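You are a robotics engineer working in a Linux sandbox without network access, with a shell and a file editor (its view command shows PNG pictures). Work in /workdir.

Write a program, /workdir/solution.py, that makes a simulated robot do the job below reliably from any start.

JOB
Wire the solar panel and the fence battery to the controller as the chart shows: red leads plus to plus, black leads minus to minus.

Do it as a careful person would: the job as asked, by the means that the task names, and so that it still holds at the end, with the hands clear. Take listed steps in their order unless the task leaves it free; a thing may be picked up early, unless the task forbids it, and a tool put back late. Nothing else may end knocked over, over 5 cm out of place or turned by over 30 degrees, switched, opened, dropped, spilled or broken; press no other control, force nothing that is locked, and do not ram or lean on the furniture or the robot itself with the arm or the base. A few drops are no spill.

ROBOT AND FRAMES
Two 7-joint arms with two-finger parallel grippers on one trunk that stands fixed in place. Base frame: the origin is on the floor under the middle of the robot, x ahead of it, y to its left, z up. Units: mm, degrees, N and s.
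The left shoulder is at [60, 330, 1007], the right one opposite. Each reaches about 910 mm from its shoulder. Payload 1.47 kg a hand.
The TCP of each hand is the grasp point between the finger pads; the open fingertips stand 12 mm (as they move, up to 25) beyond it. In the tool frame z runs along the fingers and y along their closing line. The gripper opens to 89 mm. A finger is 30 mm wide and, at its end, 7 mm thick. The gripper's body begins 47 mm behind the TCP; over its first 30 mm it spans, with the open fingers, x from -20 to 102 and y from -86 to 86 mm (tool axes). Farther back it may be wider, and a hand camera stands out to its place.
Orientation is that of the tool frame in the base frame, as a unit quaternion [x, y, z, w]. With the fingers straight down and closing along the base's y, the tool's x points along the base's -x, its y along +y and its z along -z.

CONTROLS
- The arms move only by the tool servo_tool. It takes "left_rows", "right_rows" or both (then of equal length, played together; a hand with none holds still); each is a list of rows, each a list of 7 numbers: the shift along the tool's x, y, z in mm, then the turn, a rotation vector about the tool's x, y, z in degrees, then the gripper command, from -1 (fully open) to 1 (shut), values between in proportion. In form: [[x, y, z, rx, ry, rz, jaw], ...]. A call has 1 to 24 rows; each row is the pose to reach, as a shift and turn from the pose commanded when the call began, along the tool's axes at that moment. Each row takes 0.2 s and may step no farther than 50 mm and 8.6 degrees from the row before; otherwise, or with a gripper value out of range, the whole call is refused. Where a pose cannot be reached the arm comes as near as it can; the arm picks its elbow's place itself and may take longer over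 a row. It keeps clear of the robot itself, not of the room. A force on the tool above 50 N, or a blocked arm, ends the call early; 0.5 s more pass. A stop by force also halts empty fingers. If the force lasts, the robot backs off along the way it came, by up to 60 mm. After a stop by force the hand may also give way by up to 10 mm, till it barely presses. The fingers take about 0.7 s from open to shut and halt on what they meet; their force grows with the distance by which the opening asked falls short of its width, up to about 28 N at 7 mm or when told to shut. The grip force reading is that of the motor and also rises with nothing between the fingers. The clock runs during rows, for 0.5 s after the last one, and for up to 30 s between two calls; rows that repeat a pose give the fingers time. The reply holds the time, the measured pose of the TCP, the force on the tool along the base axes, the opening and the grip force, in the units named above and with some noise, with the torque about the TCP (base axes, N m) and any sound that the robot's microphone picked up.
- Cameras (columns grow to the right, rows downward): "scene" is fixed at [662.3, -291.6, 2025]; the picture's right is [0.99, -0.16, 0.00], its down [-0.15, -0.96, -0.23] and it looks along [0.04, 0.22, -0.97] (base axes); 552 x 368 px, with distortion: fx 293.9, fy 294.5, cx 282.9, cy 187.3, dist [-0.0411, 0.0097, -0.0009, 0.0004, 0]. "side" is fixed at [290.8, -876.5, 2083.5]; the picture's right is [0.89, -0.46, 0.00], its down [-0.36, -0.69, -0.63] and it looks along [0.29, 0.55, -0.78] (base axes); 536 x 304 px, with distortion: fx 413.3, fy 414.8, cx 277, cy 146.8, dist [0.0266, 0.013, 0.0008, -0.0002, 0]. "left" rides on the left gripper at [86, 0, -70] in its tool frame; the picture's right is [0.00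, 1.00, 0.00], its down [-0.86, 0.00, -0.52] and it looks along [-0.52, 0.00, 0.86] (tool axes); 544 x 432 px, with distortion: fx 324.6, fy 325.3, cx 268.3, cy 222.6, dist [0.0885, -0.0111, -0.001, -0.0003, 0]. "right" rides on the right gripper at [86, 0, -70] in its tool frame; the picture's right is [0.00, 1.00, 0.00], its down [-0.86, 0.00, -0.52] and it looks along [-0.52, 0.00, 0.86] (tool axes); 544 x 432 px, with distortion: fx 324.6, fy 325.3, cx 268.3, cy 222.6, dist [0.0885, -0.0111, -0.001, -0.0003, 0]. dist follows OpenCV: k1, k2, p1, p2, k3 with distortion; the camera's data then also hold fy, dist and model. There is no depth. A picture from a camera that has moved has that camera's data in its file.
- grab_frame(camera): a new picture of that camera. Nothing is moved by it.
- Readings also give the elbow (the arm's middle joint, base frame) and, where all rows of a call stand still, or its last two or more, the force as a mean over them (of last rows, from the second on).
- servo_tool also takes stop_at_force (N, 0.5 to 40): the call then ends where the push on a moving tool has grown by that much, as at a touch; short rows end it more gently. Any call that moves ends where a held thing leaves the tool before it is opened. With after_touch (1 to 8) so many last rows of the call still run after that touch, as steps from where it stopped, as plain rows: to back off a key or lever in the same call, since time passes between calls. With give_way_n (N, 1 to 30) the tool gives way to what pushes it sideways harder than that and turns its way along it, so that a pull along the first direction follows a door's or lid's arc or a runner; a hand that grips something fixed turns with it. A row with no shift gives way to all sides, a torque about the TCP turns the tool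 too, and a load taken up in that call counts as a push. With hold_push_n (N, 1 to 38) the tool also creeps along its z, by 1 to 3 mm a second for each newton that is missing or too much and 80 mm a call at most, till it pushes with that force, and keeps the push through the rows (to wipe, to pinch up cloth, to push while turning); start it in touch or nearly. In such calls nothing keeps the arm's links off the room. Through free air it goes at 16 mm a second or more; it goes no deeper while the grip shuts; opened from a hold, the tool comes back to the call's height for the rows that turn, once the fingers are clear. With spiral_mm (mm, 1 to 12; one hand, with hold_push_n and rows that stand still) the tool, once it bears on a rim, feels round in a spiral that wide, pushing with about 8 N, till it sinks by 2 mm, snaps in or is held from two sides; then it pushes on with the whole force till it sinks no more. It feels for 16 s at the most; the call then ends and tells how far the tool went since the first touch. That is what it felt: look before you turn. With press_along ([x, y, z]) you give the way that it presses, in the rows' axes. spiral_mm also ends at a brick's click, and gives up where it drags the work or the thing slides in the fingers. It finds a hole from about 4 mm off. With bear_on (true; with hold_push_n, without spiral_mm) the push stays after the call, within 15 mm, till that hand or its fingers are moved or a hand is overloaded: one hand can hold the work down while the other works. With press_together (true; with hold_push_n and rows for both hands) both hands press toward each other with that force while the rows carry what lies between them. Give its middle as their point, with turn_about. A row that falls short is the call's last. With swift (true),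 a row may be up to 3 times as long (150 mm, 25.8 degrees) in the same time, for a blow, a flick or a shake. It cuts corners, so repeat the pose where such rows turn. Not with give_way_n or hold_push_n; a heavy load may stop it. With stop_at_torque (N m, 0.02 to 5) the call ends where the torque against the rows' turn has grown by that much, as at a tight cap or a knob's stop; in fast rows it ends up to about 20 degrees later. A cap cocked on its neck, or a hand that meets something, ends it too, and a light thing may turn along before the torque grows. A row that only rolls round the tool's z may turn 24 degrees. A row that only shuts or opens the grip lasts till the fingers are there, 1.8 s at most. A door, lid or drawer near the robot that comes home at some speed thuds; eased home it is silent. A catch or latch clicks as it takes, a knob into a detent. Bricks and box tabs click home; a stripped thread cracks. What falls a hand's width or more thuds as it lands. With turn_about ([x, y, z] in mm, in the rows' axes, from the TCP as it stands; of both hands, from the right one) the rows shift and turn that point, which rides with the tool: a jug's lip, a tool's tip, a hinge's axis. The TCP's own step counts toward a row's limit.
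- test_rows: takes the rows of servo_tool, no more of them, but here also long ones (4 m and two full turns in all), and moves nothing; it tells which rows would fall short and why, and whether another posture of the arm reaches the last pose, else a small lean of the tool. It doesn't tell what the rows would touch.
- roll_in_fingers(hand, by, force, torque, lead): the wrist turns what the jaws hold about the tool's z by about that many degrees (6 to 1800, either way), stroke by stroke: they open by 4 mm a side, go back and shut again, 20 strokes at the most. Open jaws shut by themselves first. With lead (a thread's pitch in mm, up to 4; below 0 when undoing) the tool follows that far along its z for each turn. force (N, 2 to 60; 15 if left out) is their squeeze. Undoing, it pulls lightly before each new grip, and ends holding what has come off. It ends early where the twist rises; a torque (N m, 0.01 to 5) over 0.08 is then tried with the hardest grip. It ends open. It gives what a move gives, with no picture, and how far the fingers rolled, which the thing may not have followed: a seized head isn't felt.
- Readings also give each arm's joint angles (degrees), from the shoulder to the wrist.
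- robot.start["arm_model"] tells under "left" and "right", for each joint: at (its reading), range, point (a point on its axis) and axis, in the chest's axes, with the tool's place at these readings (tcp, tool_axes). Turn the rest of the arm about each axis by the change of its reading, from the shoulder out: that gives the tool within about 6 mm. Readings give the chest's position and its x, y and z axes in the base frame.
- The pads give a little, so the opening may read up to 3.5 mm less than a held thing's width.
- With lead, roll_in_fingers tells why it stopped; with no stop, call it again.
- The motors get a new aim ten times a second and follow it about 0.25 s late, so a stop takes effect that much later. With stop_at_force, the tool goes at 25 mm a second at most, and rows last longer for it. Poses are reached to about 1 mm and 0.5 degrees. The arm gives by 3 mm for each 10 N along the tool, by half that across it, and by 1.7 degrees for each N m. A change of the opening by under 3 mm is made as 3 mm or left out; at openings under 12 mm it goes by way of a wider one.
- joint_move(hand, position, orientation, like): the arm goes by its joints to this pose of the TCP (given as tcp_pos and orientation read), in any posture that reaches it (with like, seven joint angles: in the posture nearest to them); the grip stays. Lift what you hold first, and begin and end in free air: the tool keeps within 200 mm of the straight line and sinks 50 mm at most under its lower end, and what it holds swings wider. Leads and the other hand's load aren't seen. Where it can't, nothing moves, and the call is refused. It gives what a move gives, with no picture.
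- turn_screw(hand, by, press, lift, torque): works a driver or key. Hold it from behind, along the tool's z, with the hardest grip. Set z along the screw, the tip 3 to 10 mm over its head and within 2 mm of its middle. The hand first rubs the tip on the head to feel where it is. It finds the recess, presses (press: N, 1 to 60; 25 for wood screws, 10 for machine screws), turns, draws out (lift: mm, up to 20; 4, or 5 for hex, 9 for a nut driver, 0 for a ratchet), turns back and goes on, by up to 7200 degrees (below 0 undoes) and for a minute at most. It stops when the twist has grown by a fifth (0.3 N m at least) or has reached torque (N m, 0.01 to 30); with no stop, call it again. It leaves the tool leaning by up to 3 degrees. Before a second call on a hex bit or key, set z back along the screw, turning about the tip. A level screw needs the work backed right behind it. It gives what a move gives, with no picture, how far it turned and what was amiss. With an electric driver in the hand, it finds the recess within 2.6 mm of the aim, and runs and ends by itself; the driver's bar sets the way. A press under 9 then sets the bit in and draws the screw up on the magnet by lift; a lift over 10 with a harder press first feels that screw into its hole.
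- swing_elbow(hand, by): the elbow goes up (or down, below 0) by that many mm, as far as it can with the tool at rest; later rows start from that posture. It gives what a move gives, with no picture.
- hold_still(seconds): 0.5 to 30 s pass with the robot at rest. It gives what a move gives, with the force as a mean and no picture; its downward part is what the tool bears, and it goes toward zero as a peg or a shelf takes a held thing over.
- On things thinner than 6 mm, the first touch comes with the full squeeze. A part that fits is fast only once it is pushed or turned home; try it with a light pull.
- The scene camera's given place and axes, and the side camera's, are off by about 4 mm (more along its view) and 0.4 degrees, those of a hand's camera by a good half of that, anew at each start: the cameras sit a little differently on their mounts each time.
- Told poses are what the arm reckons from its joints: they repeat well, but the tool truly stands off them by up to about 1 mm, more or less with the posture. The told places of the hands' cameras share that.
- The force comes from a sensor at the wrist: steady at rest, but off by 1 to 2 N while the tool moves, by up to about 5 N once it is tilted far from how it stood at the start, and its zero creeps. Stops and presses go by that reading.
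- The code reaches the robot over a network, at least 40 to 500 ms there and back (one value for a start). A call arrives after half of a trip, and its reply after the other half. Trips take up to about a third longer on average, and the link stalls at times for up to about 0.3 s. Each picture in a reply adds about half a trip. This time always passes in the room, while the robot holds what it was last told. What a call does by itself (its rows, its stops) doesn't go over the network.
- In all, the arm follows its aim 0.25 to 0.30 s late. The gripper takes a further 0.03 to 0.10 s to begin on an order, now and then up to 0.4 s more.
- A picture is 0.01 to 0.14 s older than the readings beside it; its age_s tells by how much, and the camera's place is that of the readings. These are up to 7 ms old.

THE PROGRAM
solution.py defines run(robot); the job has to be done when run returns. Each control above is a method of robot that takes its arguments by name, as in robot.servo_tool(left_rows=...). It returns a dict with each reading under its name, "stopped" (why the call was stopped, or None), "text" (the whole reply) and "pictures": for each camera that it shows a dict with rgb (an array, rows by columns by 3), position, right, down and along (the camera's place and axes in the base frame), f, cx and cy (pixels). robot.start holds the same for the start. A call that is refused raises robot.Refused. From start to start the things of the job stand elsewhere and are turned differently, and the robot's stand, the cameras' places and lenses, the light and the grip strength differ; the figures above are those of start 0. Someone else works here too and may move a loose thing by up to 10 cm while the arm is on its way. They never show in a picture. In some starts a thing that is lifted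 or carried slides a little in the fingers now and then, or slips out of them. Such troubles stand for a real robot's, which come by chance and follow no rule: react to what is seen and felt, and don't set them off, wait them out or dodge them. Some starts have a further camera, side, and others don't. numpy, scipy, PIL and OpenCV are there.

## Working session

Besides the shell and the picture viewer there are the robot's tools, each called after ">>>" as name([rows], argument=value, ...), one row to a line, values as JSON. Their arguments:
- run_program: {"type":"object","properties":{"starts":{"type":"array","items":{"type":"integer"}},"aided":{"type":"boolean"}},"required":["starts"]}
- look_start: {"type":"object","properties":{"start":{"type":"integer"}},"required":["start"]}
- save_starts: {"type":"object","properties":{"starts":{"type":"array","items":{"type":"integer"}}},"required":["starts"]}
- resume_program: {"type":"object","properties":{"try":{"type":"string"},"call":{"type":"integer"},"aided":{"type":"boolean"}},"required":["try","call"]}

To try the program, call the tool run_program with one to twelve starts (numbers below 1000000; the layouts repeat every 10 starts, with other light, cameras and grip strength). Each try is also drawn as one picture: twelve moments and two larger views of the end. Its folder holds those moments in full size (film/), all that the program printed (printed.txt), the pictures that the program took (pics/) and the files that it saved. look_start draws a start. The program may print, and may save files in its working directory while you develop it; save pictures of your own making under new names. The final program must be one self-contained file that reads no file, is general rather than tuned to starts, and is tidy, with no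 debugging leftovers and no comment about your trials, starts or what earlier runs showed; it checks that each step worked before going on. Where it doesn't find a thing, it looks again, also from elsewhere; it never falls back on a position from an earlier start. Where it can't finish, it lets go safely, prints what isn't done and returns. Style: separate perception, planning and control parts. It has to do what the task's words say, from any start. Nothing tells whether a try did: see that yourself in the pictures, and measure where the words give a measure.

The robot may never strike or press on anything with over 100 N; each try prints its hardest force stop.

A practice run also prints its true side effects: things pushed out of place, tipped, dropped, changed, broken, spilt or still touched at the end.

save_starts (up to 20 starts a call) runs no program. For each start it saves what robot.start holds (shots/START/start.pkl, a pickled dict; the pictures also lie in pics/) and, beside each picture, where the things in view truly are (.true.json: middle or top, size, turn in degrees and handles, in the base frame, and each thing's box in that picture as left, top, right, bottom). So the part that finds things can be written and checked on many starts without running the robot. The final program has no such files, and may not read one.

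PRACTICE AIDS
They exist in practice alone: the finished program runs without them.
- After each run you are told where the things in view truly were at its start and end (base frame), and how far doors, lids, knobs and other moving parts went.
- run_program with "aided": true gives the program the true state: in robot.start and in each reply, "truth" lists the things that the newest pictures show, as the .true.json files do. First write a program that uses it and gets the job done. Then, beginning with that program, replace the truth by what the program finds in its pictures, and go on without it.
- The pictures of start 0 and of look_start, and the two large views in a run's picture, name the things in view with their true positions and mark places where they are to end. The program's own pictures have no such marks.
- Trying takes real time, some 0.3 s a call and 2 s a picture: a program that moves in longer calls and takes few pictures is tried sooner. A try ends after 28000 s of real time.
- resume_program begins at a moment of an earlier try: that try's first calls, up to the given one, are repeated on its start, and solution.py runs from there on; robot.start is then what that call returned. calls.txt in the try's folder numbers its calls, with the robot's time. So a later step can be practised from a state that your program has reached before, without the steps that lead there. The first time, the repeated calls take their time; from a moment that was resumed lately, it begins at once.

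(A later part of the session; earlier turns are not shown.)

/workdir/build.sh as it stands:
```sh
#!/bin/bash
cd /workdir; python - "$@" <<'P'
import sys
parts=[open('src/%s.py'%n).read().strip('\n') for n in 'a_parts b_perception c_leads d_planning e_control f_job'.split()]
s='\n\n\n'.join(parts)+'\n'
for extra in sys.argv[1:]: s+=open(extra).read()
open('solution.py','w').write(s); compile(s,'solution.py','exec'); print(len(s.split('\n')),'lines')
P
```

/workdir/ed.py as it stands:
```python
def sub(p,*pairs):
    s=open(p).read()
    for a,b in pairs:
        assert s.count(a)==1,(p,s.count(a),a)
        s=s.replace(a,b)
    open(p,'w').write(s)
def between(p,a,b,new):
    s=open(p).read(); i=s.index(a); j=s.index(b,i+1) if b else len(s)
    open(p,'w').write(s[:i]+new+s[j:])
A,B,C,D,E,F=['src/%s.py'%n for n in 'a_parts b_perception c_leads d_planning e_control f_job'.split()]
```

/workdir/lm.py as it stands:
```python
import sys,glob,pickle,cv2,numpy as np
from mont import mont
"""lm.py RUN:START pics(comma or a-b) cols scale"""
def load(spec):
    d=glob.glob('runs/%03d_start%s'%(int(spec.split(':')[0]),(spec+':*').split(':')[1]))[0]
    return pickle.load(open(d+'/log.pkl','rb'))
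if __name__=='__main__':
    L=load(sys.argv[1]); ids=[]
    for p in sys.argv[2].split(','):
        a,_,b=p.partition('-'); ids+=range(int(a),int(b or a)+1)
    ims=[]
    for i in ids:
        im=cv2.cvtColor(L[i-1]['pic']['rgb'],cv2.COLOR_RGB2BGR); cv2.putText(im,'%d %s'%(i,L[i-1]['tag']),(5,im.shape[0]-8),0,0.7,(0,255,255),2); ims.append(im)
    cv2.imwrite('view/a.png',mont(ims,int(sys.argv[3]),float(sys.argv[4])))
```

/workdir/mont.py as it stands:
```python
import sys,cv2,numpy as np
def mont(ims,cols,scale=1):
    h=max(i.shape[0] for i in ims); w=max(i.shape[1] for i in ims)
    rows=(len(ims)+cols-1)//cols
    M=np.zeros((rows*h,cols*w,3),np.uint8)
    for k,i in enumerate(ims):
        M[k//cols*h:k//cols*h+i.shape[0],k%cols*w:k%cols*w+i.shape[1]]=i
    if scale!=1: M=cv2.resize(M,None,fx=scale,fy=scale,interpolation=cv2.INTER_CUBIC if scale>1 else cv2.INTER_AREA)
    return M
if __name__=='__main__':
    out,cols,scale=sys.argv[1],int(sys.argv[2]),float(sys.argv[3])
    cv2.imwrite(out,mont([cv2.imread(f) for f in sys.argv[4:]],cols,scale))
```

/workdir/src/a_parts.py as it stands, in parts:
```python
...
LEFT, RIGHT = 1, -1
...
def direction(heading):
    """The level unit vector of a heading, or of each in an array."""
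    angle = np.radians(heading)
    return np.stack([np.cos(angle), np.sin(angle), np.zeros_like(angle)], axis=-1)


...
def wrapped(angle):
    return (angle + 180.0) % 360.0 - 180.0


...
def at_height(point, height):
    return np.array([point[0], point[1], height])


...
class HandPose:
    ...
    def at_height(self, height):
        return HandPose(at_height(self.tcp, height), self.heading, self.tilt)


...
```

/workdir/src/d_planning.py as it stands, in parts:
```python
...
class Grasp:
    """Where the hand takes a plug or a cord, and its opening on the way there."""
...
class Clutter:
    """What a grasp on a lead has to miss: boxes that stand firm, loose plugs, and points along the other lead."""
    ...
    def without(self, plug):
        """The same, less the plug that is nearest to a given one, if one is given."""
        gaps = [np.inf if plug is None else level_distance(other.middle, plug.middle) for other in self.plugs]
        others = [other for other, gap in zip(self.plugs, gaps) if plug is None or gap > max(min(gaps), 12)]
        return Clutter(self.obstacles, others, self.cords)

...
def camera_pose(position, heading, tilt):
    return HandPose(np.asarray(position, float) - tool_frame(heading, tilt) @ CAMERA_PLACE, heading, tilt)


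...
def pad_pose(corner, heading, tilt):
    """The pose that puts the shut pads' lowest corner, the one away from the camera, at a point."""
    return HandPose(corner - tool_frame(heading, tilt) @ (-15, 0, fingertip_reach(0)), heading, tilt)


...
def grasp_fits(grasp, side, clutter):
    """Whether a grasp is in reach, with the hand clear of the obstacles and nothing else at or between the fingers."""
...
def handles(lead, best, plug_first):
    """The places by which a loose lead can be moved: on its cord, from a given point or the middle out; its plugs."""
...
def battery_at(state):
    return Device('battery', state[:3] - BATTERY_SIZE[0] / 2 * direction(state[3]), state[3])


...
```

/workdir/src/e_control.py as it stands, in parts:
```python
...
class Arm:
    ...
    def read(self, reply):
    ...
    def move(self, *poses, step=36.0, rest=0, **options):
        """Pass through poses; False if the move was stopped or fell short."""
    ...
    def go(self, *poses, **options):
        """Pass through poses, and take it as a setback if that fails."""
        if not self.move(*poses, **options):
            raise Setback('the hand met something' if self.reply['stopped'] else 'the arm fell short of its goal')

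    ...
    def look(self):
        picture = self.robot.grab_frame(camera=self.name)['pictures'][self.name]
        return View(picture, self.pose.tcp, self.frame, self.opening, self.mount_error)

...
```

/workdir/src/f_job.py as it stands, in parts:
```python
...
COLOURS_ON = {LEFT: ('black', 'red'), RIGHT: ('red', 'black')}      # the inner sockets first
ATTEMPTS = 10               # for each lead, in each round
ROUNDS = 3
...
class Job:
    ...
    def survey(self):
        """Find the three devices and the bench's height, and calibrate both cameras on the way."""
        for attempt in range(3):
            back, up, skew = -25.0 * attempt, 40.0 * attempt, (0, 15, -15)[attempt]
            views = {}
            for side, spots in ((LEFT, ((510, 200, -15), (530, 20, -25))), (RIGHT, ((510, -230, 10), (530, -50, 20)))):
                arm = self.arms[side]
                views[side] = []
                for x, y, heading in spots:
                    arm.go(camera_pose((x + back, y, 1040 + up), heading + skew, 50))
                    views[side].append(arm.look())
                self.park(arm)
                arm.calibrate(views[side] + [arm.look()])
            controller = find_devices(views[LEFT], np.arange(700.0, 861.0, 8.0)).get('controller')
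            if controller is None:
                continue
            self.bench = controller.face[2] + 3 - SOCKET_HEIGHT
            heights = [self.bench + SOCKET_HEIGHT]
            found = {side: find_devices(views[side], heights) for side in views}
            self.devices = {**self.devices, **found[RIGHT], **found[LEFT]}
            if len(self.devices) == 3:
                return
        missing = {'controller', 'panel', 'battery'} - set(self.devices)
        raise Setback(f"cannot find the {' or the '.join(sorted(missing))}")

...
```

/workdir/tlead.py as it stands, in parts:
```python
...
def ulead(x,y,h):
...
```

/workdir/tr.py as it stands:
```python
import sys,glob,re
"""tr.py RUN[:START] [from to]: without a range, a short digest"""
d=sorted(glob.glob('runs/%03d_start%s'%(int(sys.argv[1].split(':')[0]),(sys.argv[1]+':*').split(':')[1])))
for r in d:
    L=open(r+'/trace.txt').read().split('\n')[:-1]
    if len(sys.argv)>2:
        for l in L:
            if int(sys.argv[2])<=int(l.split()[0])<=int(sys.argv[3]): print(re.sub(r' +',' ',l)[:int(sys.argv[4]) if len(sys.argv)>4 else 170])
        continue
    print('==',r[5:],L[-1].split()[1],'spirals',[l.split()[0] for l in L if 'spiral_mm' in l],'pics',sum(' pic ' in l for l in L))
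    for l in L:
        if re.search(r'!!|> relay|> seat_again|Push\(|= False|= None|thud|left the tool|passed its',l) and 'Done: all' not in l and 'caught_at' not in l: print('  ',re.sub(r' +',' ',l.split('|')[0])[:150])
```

>>> run_program(starts=[175,172,174,180,185,182,184,195], aided=true)

```text
start 175: the program ran to its end; ended at 1155 s after 537 calls; force stops 0; side effects: none; picture: runs/039_start175/film.png
truly, at the start (base frame, mm): red lead middle [758.0, 412.0, 743.0]; red plug middle [842.0, 485.0, 747.0], turned -63.0 degrees; red plug middle [867.0, 437.0, 747.0], turned -63.0 degrees; black lead middle [578.0, 452.0, 743.0]; black plug middle [689.0, 451.0, 747.0], turned -104.0 degrees; black plug middle [675.0, 399.0, 747.0], turned -104.0 degrees; red lead middle [559.0, -270.0, 743.0]; red plug middle [669.0, -285.0, 747.0], turned -111.0 degrees; red plug middle [649.0, -335.0, 747.0], turned -111.0 degrees; black lead middle [662.0, -422.0, 743.0]; black plug middle [772.0, -434.0, 747.0], turned -110.0 degrees; black plug middle [753.0, -485.0, 747.0], turned -110.0 degrees; fence battery middle [647.0, -150.0, 793.0], turned -116.0 degrees
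truly, at the end (base frame, mm): red lead middle [584.0, 190.0, 761.0]; red plug middle [686.0, 266.0, 778.0], turned -90.0 degrees; red plug middle [686.0, 114.0, 778.0], turned -90.0 degrees; black lead middle [585.0, 145.0, 759.0]; black plug middle [686.0, 221.0, 778.0], turned -90.0 degrees; black plug middle [687.0, 70.0, 778.0], turned -90.0 degrees; red lead middle [548.0, -53.0, 761.0]; red plug middle [557.0, -139.0, 778.0], turned -67.0 degrees; red plug middle [687.0, 10.0, 778.0], turned -89.0 degrees; black lead middle [550.0, -97.0, 774.0]; black plug middle [575.0, -180.0, 778.0], turned -68.0 degrees; black plug middle [687.0, -35.0, 778.0], turned -90.0 degrees; fence battery middle [622.0, -136.0, 793.0], turned -67.0 degrees
PRELUDE goal [611. -98.   5.] [Push(180 0.45 40), Push(90 0.30 40)]
PRELUDE end at call 80 [611, -108, 793]/3
BATTERY home [ 613. -107.    3.] end [ 623. -135.   23.] d 30 turn 20
Done: all eight plugs are seated.
TRUTH r[686, 266, 778]/0 r[686, 114, 778]/0 b[686, 221, 778]/0~91 b[687, 70, 778]/0~91 r[557, -139, 778]/23 r[687, 10, 778]/1 b[575, -180, 778]/22 b[687, -35, 778]/0 BAT[622, -136, 793]/23
time 1154.3 calls 537

start 172: the program ran to its end; ended at 1153 s after 551 calls; force stops 0; side effects: none; picture: runs/039_start172/film.png
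truly, at the start (base frame, mm): red lead middle [598.0, 600.0, 743.0]; red plug middle [708.0, 582.0, 747.0], turned -113.0 degrees; red plug middle [687.0, 532.0, 747.0], turned -113.0 degrees; black lead middle [576.0, 284.0, 743.0]; black plug middle [648.0, 369.0, 747.0], turned -54.0 degrees; black plug middle [679.0, 325.0, 747.0], turned -54.0 degrees; red lead middle [788.0, -142.0, 743.0]; red plug middle [890.0, -188.0, 747.0], turned -128.0 degrees; red plug middle [855.0, -229.0, 747.0], turned -128.0 degrees; black lead middle [694.0, -511.0, 743.0]; black plug middle [764.0, -425.0, 747.0], turned -53.0 degrees; black plug middle [797.0, -468.0, 747.0], turned -53.0 degrees; fence battery middle [624.0, -88.0, 793.0], turned -70.0 degrees
truly, at the end (base frame, mm): red lead middle [584.0, 190.0, 761.0]; red plug middle [686.0, 265.0, 778.0], turned -90.0 degrees; red plug middle [687.0, 115.0, 778.0], turned -90.0 degrees; black lead middle [584.0, 144.0, 759.0]; black plug middle [686.0, 220.0, 778.0], turned -90.0 degrees; black plug middle [687.0, 69.0, 778.0], turned -90.0 degrees; red lead middle [525.0, -14.0, 756.0]; red plug middle [686.0, 10.0, 778.0], turned -89.0 degrees; red plug middle [525.0, -88.0, 778.0], turned -71.0 degrees; black lead middle [542.0, -42.0, 775.0]; black plug middle [541.0, -131.0, 778.0], turned -71.0 degrees; black plug middle [687.0, -34.0, 778.0], turned -92.0 degrees; fence battery middle [590.0, -89.0, 793.0], turned -70.0 degrees
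PRELUDE goal [621. -65.  -2.] [Push(90 -0.45 40), Push(270 -0.15 20)]
PRELUDE end at call 64 [616, -68, 793]/1
BATTERY home [617. -68.   1.] end [592. -88.  20.] d 33 turn 19
Done: all eight plugs are seated.
TRUTH r[686, 265, 778]/0 r[687, 115, 778]/0~91 b[686, 220, 778]/0 b[687, 69, 778]/0 r[686, 10, 778]/1 r[525, -88, 778]/19~91 b[541, -131, 778]/19 b[687, -34, 778]/-2 BAT[590, -89, 793]/20
time 1153.0 calls 551

start 174: the program ran to its end; ended at 890 s after 412 calls; force stops 0; side effects: none; picture: runs/039_start174/film.png
truly, at the start (base frame, mm): red lead middle [716.0, 513.0, 743.0]; red plug middle [821.0, 549.0, 747.0], turned -85.0 degrees; red plug middle [825.0, 495.0, 747.0], turned -85.0 degrees; black lead middle [545.0, 313.0, 743.0]; black plug middle [643.0, 365.0, 747.0], turned -76.0 degrees; black plug middle [656.0, 312.0, 747.0], turned -76.0 degrees; red lead middle [605.0, -337.0, 743.0]; red plug middle [708.0, -294.0, 747.0], turned -81.0 degrees; red plug middle [716.0, -347.0, 747.0], turned -81.0 degrees; black lead middle [567.0, -494.0, 743.0]; black plug middle [648.0, -418.0, 747.0], turned -61.0 degrees; black plug middle [674.0, -466.0, 747.0], turned -61.0 degrees; fence battery middle [618.0, -66.0, 793.0], turned -54.0 degrees
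truly, at the end (base frame, mm): red lead middle [584.0, 191.0, 761.0]; red plug middle [686.0, 266.0, 778.0], turned -90.0 degrees; red plug middle [686.0, 115.0, 778.0], turned -90.0 degrees; black lead middle [585.0, 145.0, 759.0]; black plug middle [687.0, 221.0, 778.0], turned -90.0 degrees; black plug middle [686.0, 70.0, 778.0], turned -90.0 degrees; red lead middle [560.0, -68.0, 769.0]; red plug middle [581.0, -173.0, 778.0], turned -91.0 degrees; red plug middle [686.0, 10.0, 778.0], turned -90.0 degrees; black lead middle [556.0, -109.0, 774.0]; black plug middle [581.0, -218.0, 778.0], turned -91.0 degrees; black plug middle [686.0, -34.0, 778.0], turned -90.0 degrees; fence battery middle [641.0, -195.0, 793.0], turned -90.0 degrees
PRELUDE goal [ 621. -203.   -4.] [Push(90 -0.30 50), Push(270 -0.15 180)]
PRELUDE end at call 62 [618, -196, 793]/-5
BATTERY home [ 620. -196.   -5.] end [ 643. -196.   -0.] d 23 turn 5
Done: all eight plugs are seated.
TRUTH r[686, 266, 778]/0 r[686, 115, 778]/0 b[687, 221, 778]/0 b[686, 70, 778]/0 r[581, -173, 778]/-1 r[686, 10, 778]/0 b[581, -218, 778]/-1 b[686, -34, 778]/0 BAT[641, -195, 793]/0
time 889.2 calls 412

start 180: the program ran to its end; ended at 933 s after 443 calls; force stops 0; side effects: none; picture: runs/039_start180/film.png
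truly, at the start (base frame, mm): red lead middle [551.0, 420.0, 743.0]; red plug middle [646.0, 479.0, 747.0], turned -73.0 degrees; red plug middle [662.0, 427.0, 747.0], turned -73.0 degrees; black lead middle [586.0, 305.0, 743.0]; black plug middle [670.0, 377.0, 747.0], turned -63.0 degrees; black plug middle [695.0, 329.0, 747.0], turned -63.0 degrees; red lead middle [568.0, -335.0, 743.0]; red plug middle [676.0, -307.0, 747.0], turned -89.0 degrees; red plug middle [677.0, -361.0, 747.0], turned -89.0 degrees; black lead middle [718.0, -381.0, 743.0]; black plug middle [784.0, -286.0, 747.0], turned -69.0 degrees; black plug middle [803.0, -336.0, 747.0], turned -69.0 degrees; fence battery middle [653.0, -105.0, 793.0], turned -68.0 degrees
truly, at the end (base frame, mm): red lead middle [582.0, 192.0, 764.0]; red plug middle [685.0, 265.0, 777.0], turned -90.0 degrees; red plug middle [686.0, 115.0, 778.0], turned -90.0 degrees; black lead middle [591.0, 148.0, 771.0]; black plug middle [686.0, 70.0, 778.0], turned -90.0 degrees; black plug middle [686.0, 220.0, 778.0], turned 47.0 degrees; red lead middle [559.0, -42.0, 766.0]; red plug middle [580.0, -133.0, 778.0], turned -98.0 degrees; red plug middle [687.0, 10.0, 778.0], turned -89.0 degrees; black lead middle [559.0, -81.0, 787.0]; black plug middle [575.0, -178.0, 778.0], turned -97.0 degrees; black plug middle [686.0, -35.0, 778.0], turned -90.0 degrees; fence battery middle [637.0, -163.0, 793.0], turned -97.0 degrees
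PRELUDE goal [ 640. -133.   -0.] [Push(90 0.00 120), Push(270 -0.15 140)]
PRELUDE end at call 61 [637, -133, 793]/1
BATTERY home [ 640. -134.    1.] end [ 639. -164.   -7.] d 29 turn -8
Done: all eight plugs are seated.
TRUTH r[685, 265, 777]/0~91 r[686, 115, 778]/0 b[686, 70, 778]/0 b[686, 220, 778]/137~91 r[580, -133, 778]/-8 r[687, 10, 778]/1 b[575, -178, 778]/-7 b[686, -35, 778]/0~91 BAT[637, -163, 793]/-7
time 932.9 calls 443

start 185: the program ran to its end; ended at 147 s after 84 calls; force stops 0; side effects: none; picture: runs/039_start185/film.png
truly, at the start (base frame, mm): red lead middle [758.0, 412.0, 743.0]; red plug middle [842.0, 485.0, 747.0], turned -63.0 degrees; red plug middle [867.0, 437.0, 747.0], turned -63.0 degrees; black lead middle [578.0, 452.0, 743.0]; black plug middle [689.0, 451.0, 747.0], turned -104.0 degrees; black plug middle [675.0, 399.0, 747.0], turned -104.0 degrees; red lead middle [559.0, -270.0, 743.0]; red plug middle [669.0, -285.0, 747.0], turned -111.0 degrees; red plug middle [649.0, -335.0, 747.0], turned -111.0 degrees; black lead middle [662.0, -422.0, 743.0]; black plug middle [772.0, -434.0, 747.0], turned -110.0 degrees; black plug middle [753.0, -485.0, 747.0], turned -110.0 degrees
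truly, at the end (base frame, mm): red lead middle [758.0, 412.0, 743.0]; red plug middle [842.0, 485.0, 747.0], turned -63.0 degrees; red plug middle [867.0, 437.0, 747.0], turned -63.0 degrees; black lead middle [578.0, 452.0, 743.0]; black plug middle [689.0, 451.0, 747.0], turned -104.0 degrees; black plug middle [675.0, 399.0, 747.0], turned -104.0 degrees; red lead middle [559.0, -270.0, 743.0]; red plug middle [669.0, -285.0, 747.0], turned -111.0 degrees; red plug middle [649.0, -335.0, 747.0], turned -111.0 degrees; black lead middle [662.0, -422.0, 743.0]; black plug middle [772.0, -434.0, 747.0], turned -110.0 degrees; black plug middle [753.0, -485.0, 747.0], turned -110.0 degrees; fence battery middle [606.0, -135.0, 793.0], turned -95.0 degrees
PRELUDE goal [ 604. -125.   -2.] [Push(180 0.45 50), Push(90 0.15 10)]
PRELUDE end at call 41 [606, -135, 793]/-5
Giving up: cannot find the battery
Not done: no plug is seated in the controller's battery plus socket, the battery's plus socket, the battery's minus socket, the controller's battery minus socket, the controller's panel minus socket, the panel's minus socket, the controller's panel plus socket, the panel's plus socket.
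TRUTH r[842, 485, 747]/27 r[867, 437, 747]/27 b[689, 451, 747]/-14 b[675, 399, 747]/-14 r[669, -285, 747]/-21 r[649, -335, 747]/-21 b[772, -434, 747]/-20 b[753, -485, 747]/-20 BAT[606, -135, 793]/-5
time 146.3 calls 84

start 182: the program ran to its end; ended at 866 s after 479 calls; force stops 0; side effects: none; picture: runs/039_start182/film.png
truly, at the start (base frame, mm): red lead middle [598.0, 600.0, 743.0]; red plug middle [708.0, 582.0, 747.0], turned -113.0 degrees; red plug middle [687.0, 532.0, 747.0], turned -113.0 degrees; black lead middle [576.0, 284.0, 743.0]; black plug middle [648.0, 369.0, 747.0], turned -54.0 degrees; black plug middle [679.0, 325.0, 747.0], turned -54.0 degrees; red lead middle [788.0, -142.0, 743.0]; red plug middle [890.0, -188.0, 747.0], turned -128.0 degrees; red plug middle [855.0, -229.0, 747.0], turned -128.0 degrees; black lead middle [694.0, -511.0, 743.0]; black plug middle [764.0, -425.0, 747.0], turned -53.0 degrees; black plug middle [797.0, -468.0, 747.0], turned -53.0 degrees; fence battery middle [624.0, -88.0, 793.0], turned -70.0 degrees
truly, at the end (base frame, mm): red lead middle [584.0, 190.0, 761.0]; red plug middle [687.0, 265.0, 778.0], turned -90.0 degrees; red plug middle [686.0, 114.0, 778.0], turned -90.0 degrees; black lead middle [585.0, 145.0, 759.0]; black plug middle [687.0, 220.0, 778.0], turned -90.0 degrees; black plug middle [687.0, 70.0, 778.0], turned -90.0 degrees; red lead middle [788.0, -142.0, 743.0]; red plug middle [890.0, -188.0, 747.0], turned -128.0 degrees; red plug middle [855.0, -229.0, 747.0], turned -128.0 degrees; black lead middle [584.0, -152.0, 772.0]; black plug middle [629.0, -257.0, 778.0], turned -60.0 degrees; black plug middle [687.0, -35.0, 778.0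], turned -90.0 degrees; fence battery middle [669.0, -207.0, 793.0], turned -59.0 degrees
PRELUDE goal [ 615. -127.   31.] [Push(270 -0.30 170), Push(90 0.45 130)]
PRELUDE end at call 83 [660, -193, 793]/33
Setback at the controller's battery plus socket: the red lead cannot be reached
Setback at the controller's battery plus socket: the red lead cannot be reached
Setback at the controller's battery plus socket: the red lead cannot be reached
Setback at the controller's battery plus socket: the red lead cannot be reached
Setback at the controller's battery plus socket: the red lead cannot be reached
Setback at the controller's battery plus socket: the red lead cannot be reached
Setback at the controller's battery plus socket: the red lead cannot be reached
Setback at the controller's battery plus socket: the red lead cannot be reached
Setback at the controller's battery plus socket: the red lead cannot be reached
Setback at the controller's battery plus socket: the red lead cannot be reached
Setback at the controller's battery plus socket: the red lead cannot be reached
Setback at the controller's battery plus socket: the red lead cannot be reached
too many setbacks
TRUTH r[687, 265, 778]/0 r[686, 114, 778]/0~91 b[687, 220, 778]/0 b[687, 70, 778]/0~91 r[890, -188, 747]/-38 r[855, -229, 747]/-38 b[629, -257, 778]/30 b[687, -35, 778]/0 BAT[669, -207, 793]/31
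time 865.7 calls 479

start 184: the program ran to its end; ended at 1069 s after 544 calls; force stops 0; side effects: none; picture: runs/039_start184/film.png
truly, at the start (base frame, mm): red lead middle [716.0, 513.0, 743.0]; red plug middle [821.0, 549.0, 747.0], turned -85.0 degrees; red plug middle [825.0, 495.0, 747.0], turned -85.0 degrees; black lead middle [545.0, 313.0, 743.0]; black plug middle [643.0, 365.0, 747.0], turned -76.0 degrees; black plug middle [656.0, 312.0, 747.0], turned -76.0 degrees; red lead middle [605.0, -337.0, 743.0]; red plug middle [708.0, -294.0, 747.0], turned -81.0 degrees; red plug middle [716.0, -347.0, 747.0], turned -81.0 degrees; black lead middle [567.0, -494.0, 743.0]; black plug middle [648.0, -418.0, 747.0], turned -61.0 degrees; black plug middle [674.0, -466.0, 747.0], turned -61.0 degrees; fence battery middle [618.0, -66.0, 793.0], turned -54.0 degrees
truly, at the end (base frame, mm): red lead middle [583.0, 190.0, 761.0]; red plug middle [686.0, 265.0, 778.0], turned -90.0 degrees; red plug middle [687.0, 115.0, 778.0], turned -90.0 degrees; black lead middle [584.0, 145.0, 759.0]; black plug middle [686.0, 220.0, 778.0], turned -90.0 degrees; black plug middle [686.0, 70.0, 778.0], turned -90.0 degrees; red lead middle [532.0, -39.0, 756.0]; red plug middle [687.0, 10.0, 778.0], turned -89.0 degrees; red plug middle [545.0, -125.0, 778.0], turned -69.0 degrees; black lead middle [544.0, -84.0, 787.0]; black plug middle [562.0, -167.0, 778.0], turned -69.0 degrees; black plug middle [686.0, -35.0, 778.0], turned -90.0 degrees; fence battery middle [610.0, -124.0, 793.0], turned -68.0 degrees
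PRELUDE goal [ 610. -107.    8.] [Push(90 -0.45 60), Push(270 0.00 100)]
PRELUDE end at call 63 [603, -99, 793]/4
BATTERY home [607. -98.   4.] end [ 612. -123.   22.] d 25 turn 18
Done: all eight plugs are seated.
TRUTH r[686, 265, 778]/0 r[687, 115, 778]/0~91 b[686, 220, 778]/0 b[686, 70, 778]/0 r[687, 10, 778]/1 r[545, -125, 778]/21~91 b[562, -167, 778]/21 b[686, -35, 778]/0 BAT[610, -124, 793]/22
time 1068.3 calls 544

start 195: the program ran to its end; ended at 138 s after 84 calls; force stops 0; side effects: none; picture: runs/039_start195/film.png
truly, at the start (base frame, mm): red lead middle [758.0, 412.0, 743.0]; red plug middle [842.0, 485.0, 747.0], turned -63.0 degrees; red plug middle [867.0, 437.0, 747.0], turned -63.0 degrees; black lead middle [578.0, 452.0, 743.0]; black plug middle [689.0, 451.0, 747.0], turned -104.0 degrees; black plug middle [675.0, 399.0, 747.0], turned -104.0 degrees; red lead middle [559.0, -270.0, 743.0]; red plug middle [669.0, -285.0, 747.0], turned -111.0 degrees; red plug middle [649.0, -335.0, 747.0], turned -111.0 degrees; black lead middle [662.0, -422.0, 743.0]; black plug middle [772.0, -434.0, 747.0], turned -110.0 degrees; black plug middle [753.0, -485.0, 747.0], turned -110.0 degrees; fence battery middle [647.0, -150.0, 793.0], turned -116.0 degrees
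truly, at the end (base frame, mm): red lead middle [758.0, 412.0, 743.0]; red plug middle [842.0, 485.0, 747.0], turned -63.0 degrees; red plug middle [867.0, 437.0, 747.0], turned -63.0 degrees; black lead middle [578.0, 452.0, 743.0]; black plug middle [689.0, 451.0, 747.0], turned -104.0 degrees; black plug middle [675.0, 399.0, 747.0], turned -104.0 degrees; red lead middle [559.0, -270.0, 743.0]; red plug middle [669.0, -285.0, 747.0], turned -111.0 degrees; red plug middle [649.0, -335.0, 747.0], turned -111.0 degrees; black lead middle [662.0, -422.0, 743.0]; black plug middle [772.0, -434.0, 747.0], turned -110.0 degrees; black plug middle [753.0, -485.0, 747.0], turned -110.0 degrees; fence battery middle [607.0, -136.0, 793.0], turned -94.0 degrees
PRELUDE goal [ 615. -142.   -1.] [Push(180 0.45 50), Push(0 0.30 10)]
PRELUDE end at call 41 [607, -136, 793]/-4
Giving up: cannot find the battery
Not done: no plug is seated in the controller's battery plus socket, the battery's plus socket, the battery's minus socket, the controller's battery minus socket, the controller's panel minus socket, the panel's minus socket, the controller's panel plus socket, the panel's plus socket.
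TRUTH r[842, 485, 747]/27 r[867, 437, 747]/27 b[689, 451, 747]/-14 b[675, 399, 747]/-14 r[669, -285, 747]/-21 r[649, -335, 747]/-21 b[772, -434, 747]/-20 b[753, -485, 747]/-20 BAT[607, -136, 793]/-4
time 138.1 calls 84
```

```bash
cd /workdir && python tr.py 039:185 41 90 200 | grep -v elbow; python lm.py 039:185 12-17,18-29 6 0.5
```

```text
 41 79s pic 10 find_battery H([ 435. -130. 926.] -3 58) q [ -62 65 111 161 -118 91 111]
 41 79s tracked_battery = battery([ 559.3 -131.4 778.6] -4.5) | r[842, 485, 747]/27 r[867, 437, 747]/27 b[689, 451, 747]/-14 b[675, 399, 747]/-14 r[669, -285, 747]/-21 r[649, -335, 747]/-21 b[772, -43
 41 79s !! PRELUDE end at call 41 [606, -135, 793]/-5
 46 87s pic 11 survey H([509. 200. 928.] -15 50) q [ -90 59 103 152 -117 42 78]
 48 90s pic 12 survey H([527. 20. 929.] -25 50) q [ -51 54 92 134 -117 48 85]
 51 94s pic 13 survey H([ 451. 449. 1050.] 10 20) q [-118 63 129 132 -56 80 36]
 51 94s mount_error = [[ 0.1 0.4 -0.2], .] 
 53 97s pic 14 survey H([ 508. -230. 928.] 10 50) q [ -96 57 105 153 -117 42 80]
 55 100s pic 15 survey H([528. -50. 929.] 20 50) q [ -56 51 94 137 -116 49 89]
 58 104s pic 16 survey H([ 451. -450. 1050.] -10 20) q [-118 63 128 132 -56 80 36]
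 58 104s mount_error = [[ 0. -0.1 -0.2], .] 
 58 104s find_devices = {panel:panel([705.3 244.4 772.4] -0.2), controller:controller([702.4 40.2 776.6] 0.2)} 
 58 104s find_devices = {panel:panel([700.1 243. 779.6] 0.0), controller:controller([700.6 40.6 779.6] 0.2)} 
 58 104s find_devices = {controller:controller([699.5 39.9 779.6] -0.2)} 
 60 109s pic 17 survey H([484. 201. 970.] 0 50) q [-102 44 126 154 -99 46 92]
 62 112s pic 18 survey H([503. 21. 970.] -10 50) q [-68 12 108 134 -90 31 102]
 65 116s pic 19 survey H([ 450. 450. 1050.] 10 20) q [-118 64 129 132 -57 80 36]
 65 116s mount_error = [[-0.4 0. 0.6], .] 
 67 120s pic 20 survey H([ 484. -232. 970.] 25 50) q [-104 71 108 156 -101 38 48]
 69 122s pic 21 survey H([503. -50. 970.] 35 50) q [ -65 60 101 140 -109 42 66]
 72 127s pic 22 survey H([ 450. -450. 1050.] -10 20) q [-116 66 129 132 -58 82 37]
 72 127s mount_error = [[ 0.2 -0.4 -0.5], .] 
 72 127s find_devices = {controller:controller([703. 40.8 775.2] 0.2), panel:panel([702.5 244.6 775.8] -0.5)} 
 72 127s find_devices = {panel:panel([701. 244. 778.2] 0.0), controller:controller([701.2 41.3 778.2] 0.2)} 
 72 127s find_devices = {controller:controller([700.1 41.3 778.2] 0.0)} 
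 74 132s pic 23 survey H([ 459. 202. 1009.] -30 50) q [-104 73 118 157 -88 42 41]
 76 134s pic 24 survey H([ 479. 20. 1009.] -40 50) q [-65 54 107 139 -98 38 60]
 78 138s pic 25 survey H([ 450. 450. 1050.] 10 20) q [-118 64 129 132 -57 81 36]
 78 138s mount_error = [[ 0. 0. -1.1], .] 
 80 140s pic 26 survey H([ 458. -229. 1007.] -5 50) q [-108 54 136 157 -89 57 86]
 82 143s pic 27 survey H([ 480. -51. 1010.] 5 50) q [-82 25 128 138 -85 46 96]
 84 146s pic 28 survey H([ 450. -449. 1050.] -10 20) q [-118 64 129 132 -56 80 36]
 84 146s mount_error = [[-0.5 0.1 0.1], .] 
 84 146s find_devices = {panel:panel([705. 244.3 771.9] -0.2), controller:controller([702. 40.2 776.2] 0.0)} 
 84 146s find_devices = {panel:panel([699.9 243.3 779.2] 0.0), controller:controller([700.3 40.7 779.2] 0.2)} 
 84 146s find_devices = {controller:controller([699.1 39.7 779.2] 0.0)} 
 84 146s !! Giving up: cannot find the battery
 84 146s > recover
 84 146s > recover
 84 146s !! Not done: no plug is seated in the controller's battery plus socket, the battery's plus socket, the battery's minus socket, the controller's battery minus socket, the controller's panel miTraceback (most recent call last):
  File "/workdir/lm.py", line 13, in <module>
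    im=cv2.cvtColor(L[i-1]['pic']['rgb'],cv2.COLOR_RGB2BGR); cv2.putText(im,'%d %s'%(i,L[i-1]['tag']),(5,im.shape[0]-8),0,0.7,(0,255,255),2); ims.append(im)
                    ~^^^^^
IndexError: list index out of range
```

View /workdir/view/a.png

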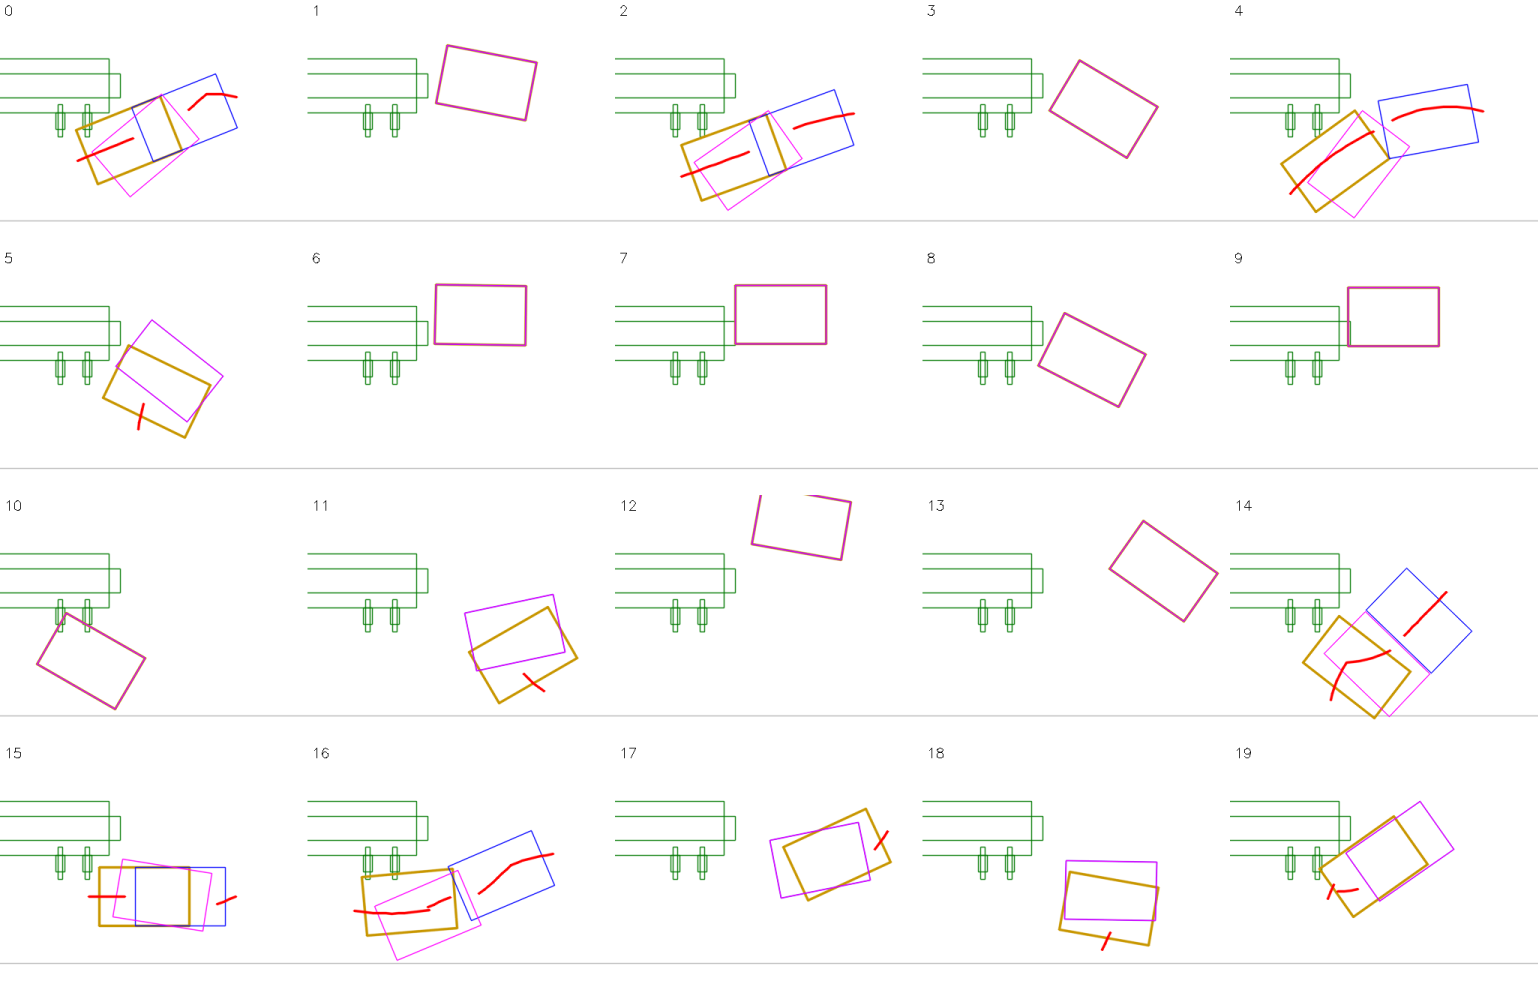

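```bash
cd /workdir && python lm.py 039:185 14,15,20,21,26,27 3 0.8
```

```text
(no output)
```

View /workdir/view/a.png

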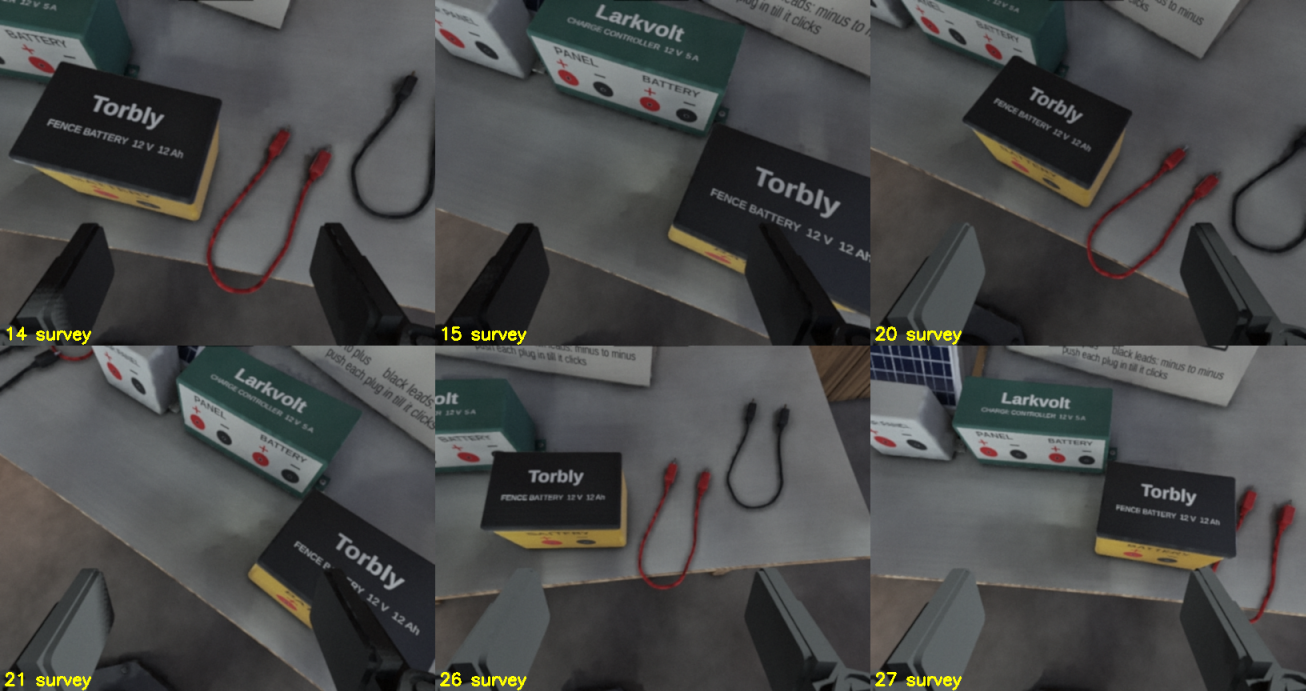

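```bash
cd /workdir && cat > /tmp/three.py <<'P'
import sys
sys.argv=['x','0']
exec(open('tlead.py').read().split("if __name__")[0])
l,_=ulead(788,-142,-38)
for bat in [(660,-193,33),(669,-207,31),(666,-200,20),(685,-218,18),(650,-200,0)]:
    b=battery_at(np.array([bat[0],bat[1],778.,bat[2]])); boxes=np.vstack([fixed,b.boxes]); cl=Clutter(boxes,l.plugs,np.zeros((0,3)))
    ok=[]
    for hd in handles(l,None,False):
        skews,length=((0,25,-25,45,-45),0) if hd.plug is None else ((0,20,-20,40,-40,60,-60),54)
        for side in (RIGHT,LEFT):
          for skew,tilt,heading in itertools.product(skews,(20,5,35,48,58),wrapped(hd.heading+np.array([0.,180.]))):
            corner=at_height(hd.point-4*direction(heading+skew),741.5)
            g=Grasp(pad_pose(corner,heading+skew,tilt),26+0.8*length*abs(np.sin(np.radians(skew))))
            if grasp_fits(g,side,cl.without(hd.plug)): ok.append((side,hd.point[:2].round().tolist(),hd.plug is not None,skew,tilt,round(heading+skew)))
    print(bat,len(ok),sum(o[0]==RIGHT for o in ok),ok[:6])
P
python /tmp/three.py; grep -n "takeable_handle\|find_leads =" runs/039_start182/trace.txt | sed -n 2,5p | cut -c1-260; sed -n 1,40p kin.py
```

```text
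(660, -193, 33) 0 0 []
(669, -207, 31) 0 0 []
(666, -200, 20) 0 0 []
(685, -218, 18) 0 0 []
(650, -200, 0) 9 9 [(-1, [805.0, -189.0], False, 25, 20, -13), (-1, [805.0, -189.0], False, 45, 20, 7), (-1, [844.0, -152.0], False, 45, 35, 7), (-1, [811.0, -194.0], False, 25, 20, -13), (-1, [850.0, -156.0], False, 25, 35, -13), (-1, [850.0, -156.0], False, 45, 35, 7)]
73: 113   190s    find_leads = {black:L(P([ 794.9 -468.9  748.5] 36 s0.86) P([ 762.9 -426.1  748.5] 36 s0.81) s1.53), red:L(P([ 854.5 -228.9  748.5] -38 s1.22) P([ 889.7 -189.1  748.5] -38 s1.21) s2.06)} | r[708, 582, 747]/-23 r[687, 532, 747]/-23 b[648, 369, 
76: 113   190s    takeable_handle = None 
93: 138   229s    find_leads = {black:L(P([ 794.7 -469.3  748.5] 36 s0.90) P([ 762.9 -425.7  748.5] 36 s0.82) s1.54), red:L(P([ 854.7 -230.1  748.5] -38 s1.22) P([ 890.3 -190.5  748.5] -38 s1.20) s2.08)} | r[708, 582, 747]/-23 r[687, 532, 747]/-23 b[648, 369, 
96: 138   229s    takeable_handle = None 
import pickle
for f in 'a_parts b_perception c_leads d_planning'.split(): exec(open('src/%s.py'%f).read())
from scipy.optimize import least_squares
S=pickle.load(open('shots/0/start.pkl','rb')); M=S['arm_model']
def fk(q,name):
    m=M[name]; J=[dict(at=a,point=p,axis=x) for a,p,x in zip(m['at'],m['point'],m['axis'])]
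    p=np.array(m['tcp'],float); R=np.array(m['tool_axes'],float).T
    for j,a in reversed(list(zip(J,q))):
        r=Rotation.from_rotvec(np.array(j['axis'])/np.linalg.norm(j['axis'])*(a-j['at']),degrees=True).as_matrix(); p=r@(p-j['point'])+j['point']; R=r@R
    return p+S['chest position'],R
def ik(pose,side,q3=0):
    name='left' if side==1 else 'right'; az=azimuth(pose.tcp,side)
    def full(x): return np.insert(x,2,q3)
    def res(x):
        p,R=fk(full(x),name); return np.r_[p-pose.tcp,200*Rotation.from_matrix(R.T@pose.frame).as_rotvec()]
    r=least_squares(res,[-side*az,10,110,0,40,side*(pose.heading-az)]); return full(r.x).round().astype(int),round(float(np.linalg.norm(r.fun)))
if __name__=='__main__':
    for t,h,tl in [((553,-352,1016),0,33),((500,-166,926),22,58),((500,-166,926),22,48),((606,-157,928),0,58),((606,-157,928),0,48),((510,-230,930),10,50),((530,-50,930),20,50),((625,12,814),0,42),((625,-35,814),0,42),((650,-140,814),0,42),((620,-200,814),0,42),((620,-200,814),-20,42),((620,-200,814),15,42),((660,-200,800),0,20),((640,-330,815),35,42),((640,-330,815),35,20),((640,10,815),35,42),((640,10,815),35,20),((860,-400,771),18,42),((612,-210,771),-54,20),((650,-90,825),-68,15),((560,-10,900),0,48),((560,-160,900),0,48),((600,-330,771),0,42),((600,-330,771),0,30)]:
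        print(t,h,tl,*ik(HandPose(np.array(t,float),h,tl),-1))
def pts(q,name):
    m=M[name]; out=[]
    for k in (3,5):
        p=np.array(m['point'][k],float)
        for i in reversed(range(k)):
            r=Rotation.from_rotvec(np.array(m['axis'][i])*(q[i]-m['at'][i]),degrees=True).as_matrix(); p=r@(p-m['point'][i])+m['point'][i]
        out.append(p+S['chest position'])
    return out
def swivel(q,side):
    e,w=pts(q,'left' if side==1 else 'right'); s=SHOULDER*(1,side,1); u=(w-s)/np.linalg.norm(w-s)
    out=np.cross(UP,u)*side; out/=np.linalg.norm(out); up=np.cross(u,out)*side
    return np.degrees(np.arctan2((e-s)@out,(e-s)@up))
def iks(pose,side,psi,seed=None):
    name='left' if side==1 else 'right'; az=azimuth(pose.tcp,side)
    def res(q):
        p,R=fk(q,name); return np.r_[p-pose.tcp,200*Rotation.from_matrix(R.T@pose.frame).as_rotvec(),2*(swivel(q,side)-psi)]
    r=least_squares(res,seed if seed is not None else [-side*az-psi,psi,psi,110,-psi,60,side*(pose.heading-az)]); return r.x,round(float(np.linalg.norm(r.fun)))
```

```bash
cd /workdir && time python tlead.py 6000 | cut -c1-150 | head -40
```

```text
12000 plug 11683 handle 12000 vis 12000
real	1m17.786s
user	2m33.214s
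sys	0m0.239s
```

```bash
cd /workdir && python - <<'P'
exec(open('ed.py').read())
sub(F,
('''ATTEMPTS = 10 ''','''SURVEY_SPOTS = {    # the camera's x and y, the hand's heading and tilt
    LEFT: ((510, 200, -15, 50), (530, 20, -25, 50)), RIGHT: ((500, -240, 10, 50), (440, -80, -10, 56))}
ATTEMPTS = 10 '''),
('''        for attempt in range(3):
            back, up, skew = -25.0 * attempt, 40.0 * attempt, (0, 15, -15)[attempt]
            views = {}
            for side, spots in ((LEFT, ((510, 200, -15), (530, 20, -25))), (RIGHT, ((510, -230, 10), (530, -50, 20)))):
                arm = self.arms[side]
                views[side] = []
                for x, y, heading in spots:
                    arm.go(camera_pose((x + back, y, 1040 + up), heading + skew, 50))
                    views[side].append(arm.look())
''','''        for back, height, skew in ((0, 1040, 0), (35, 1050, 15), (60, 1070, -15)):
            views = {LEFT: [], RIGHT: []}
            for side, arm in self.arms.items():
                for x, y, heading, tilt in SURVEY_SPOTS[side]:
                    arm.move(camera_pose((x - back, y, height), heading + skew, tilt))
                    views[side].append(arm.look())
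'''))
P
./build.sh dev.py x8.py
```

```text
1894 lines
```

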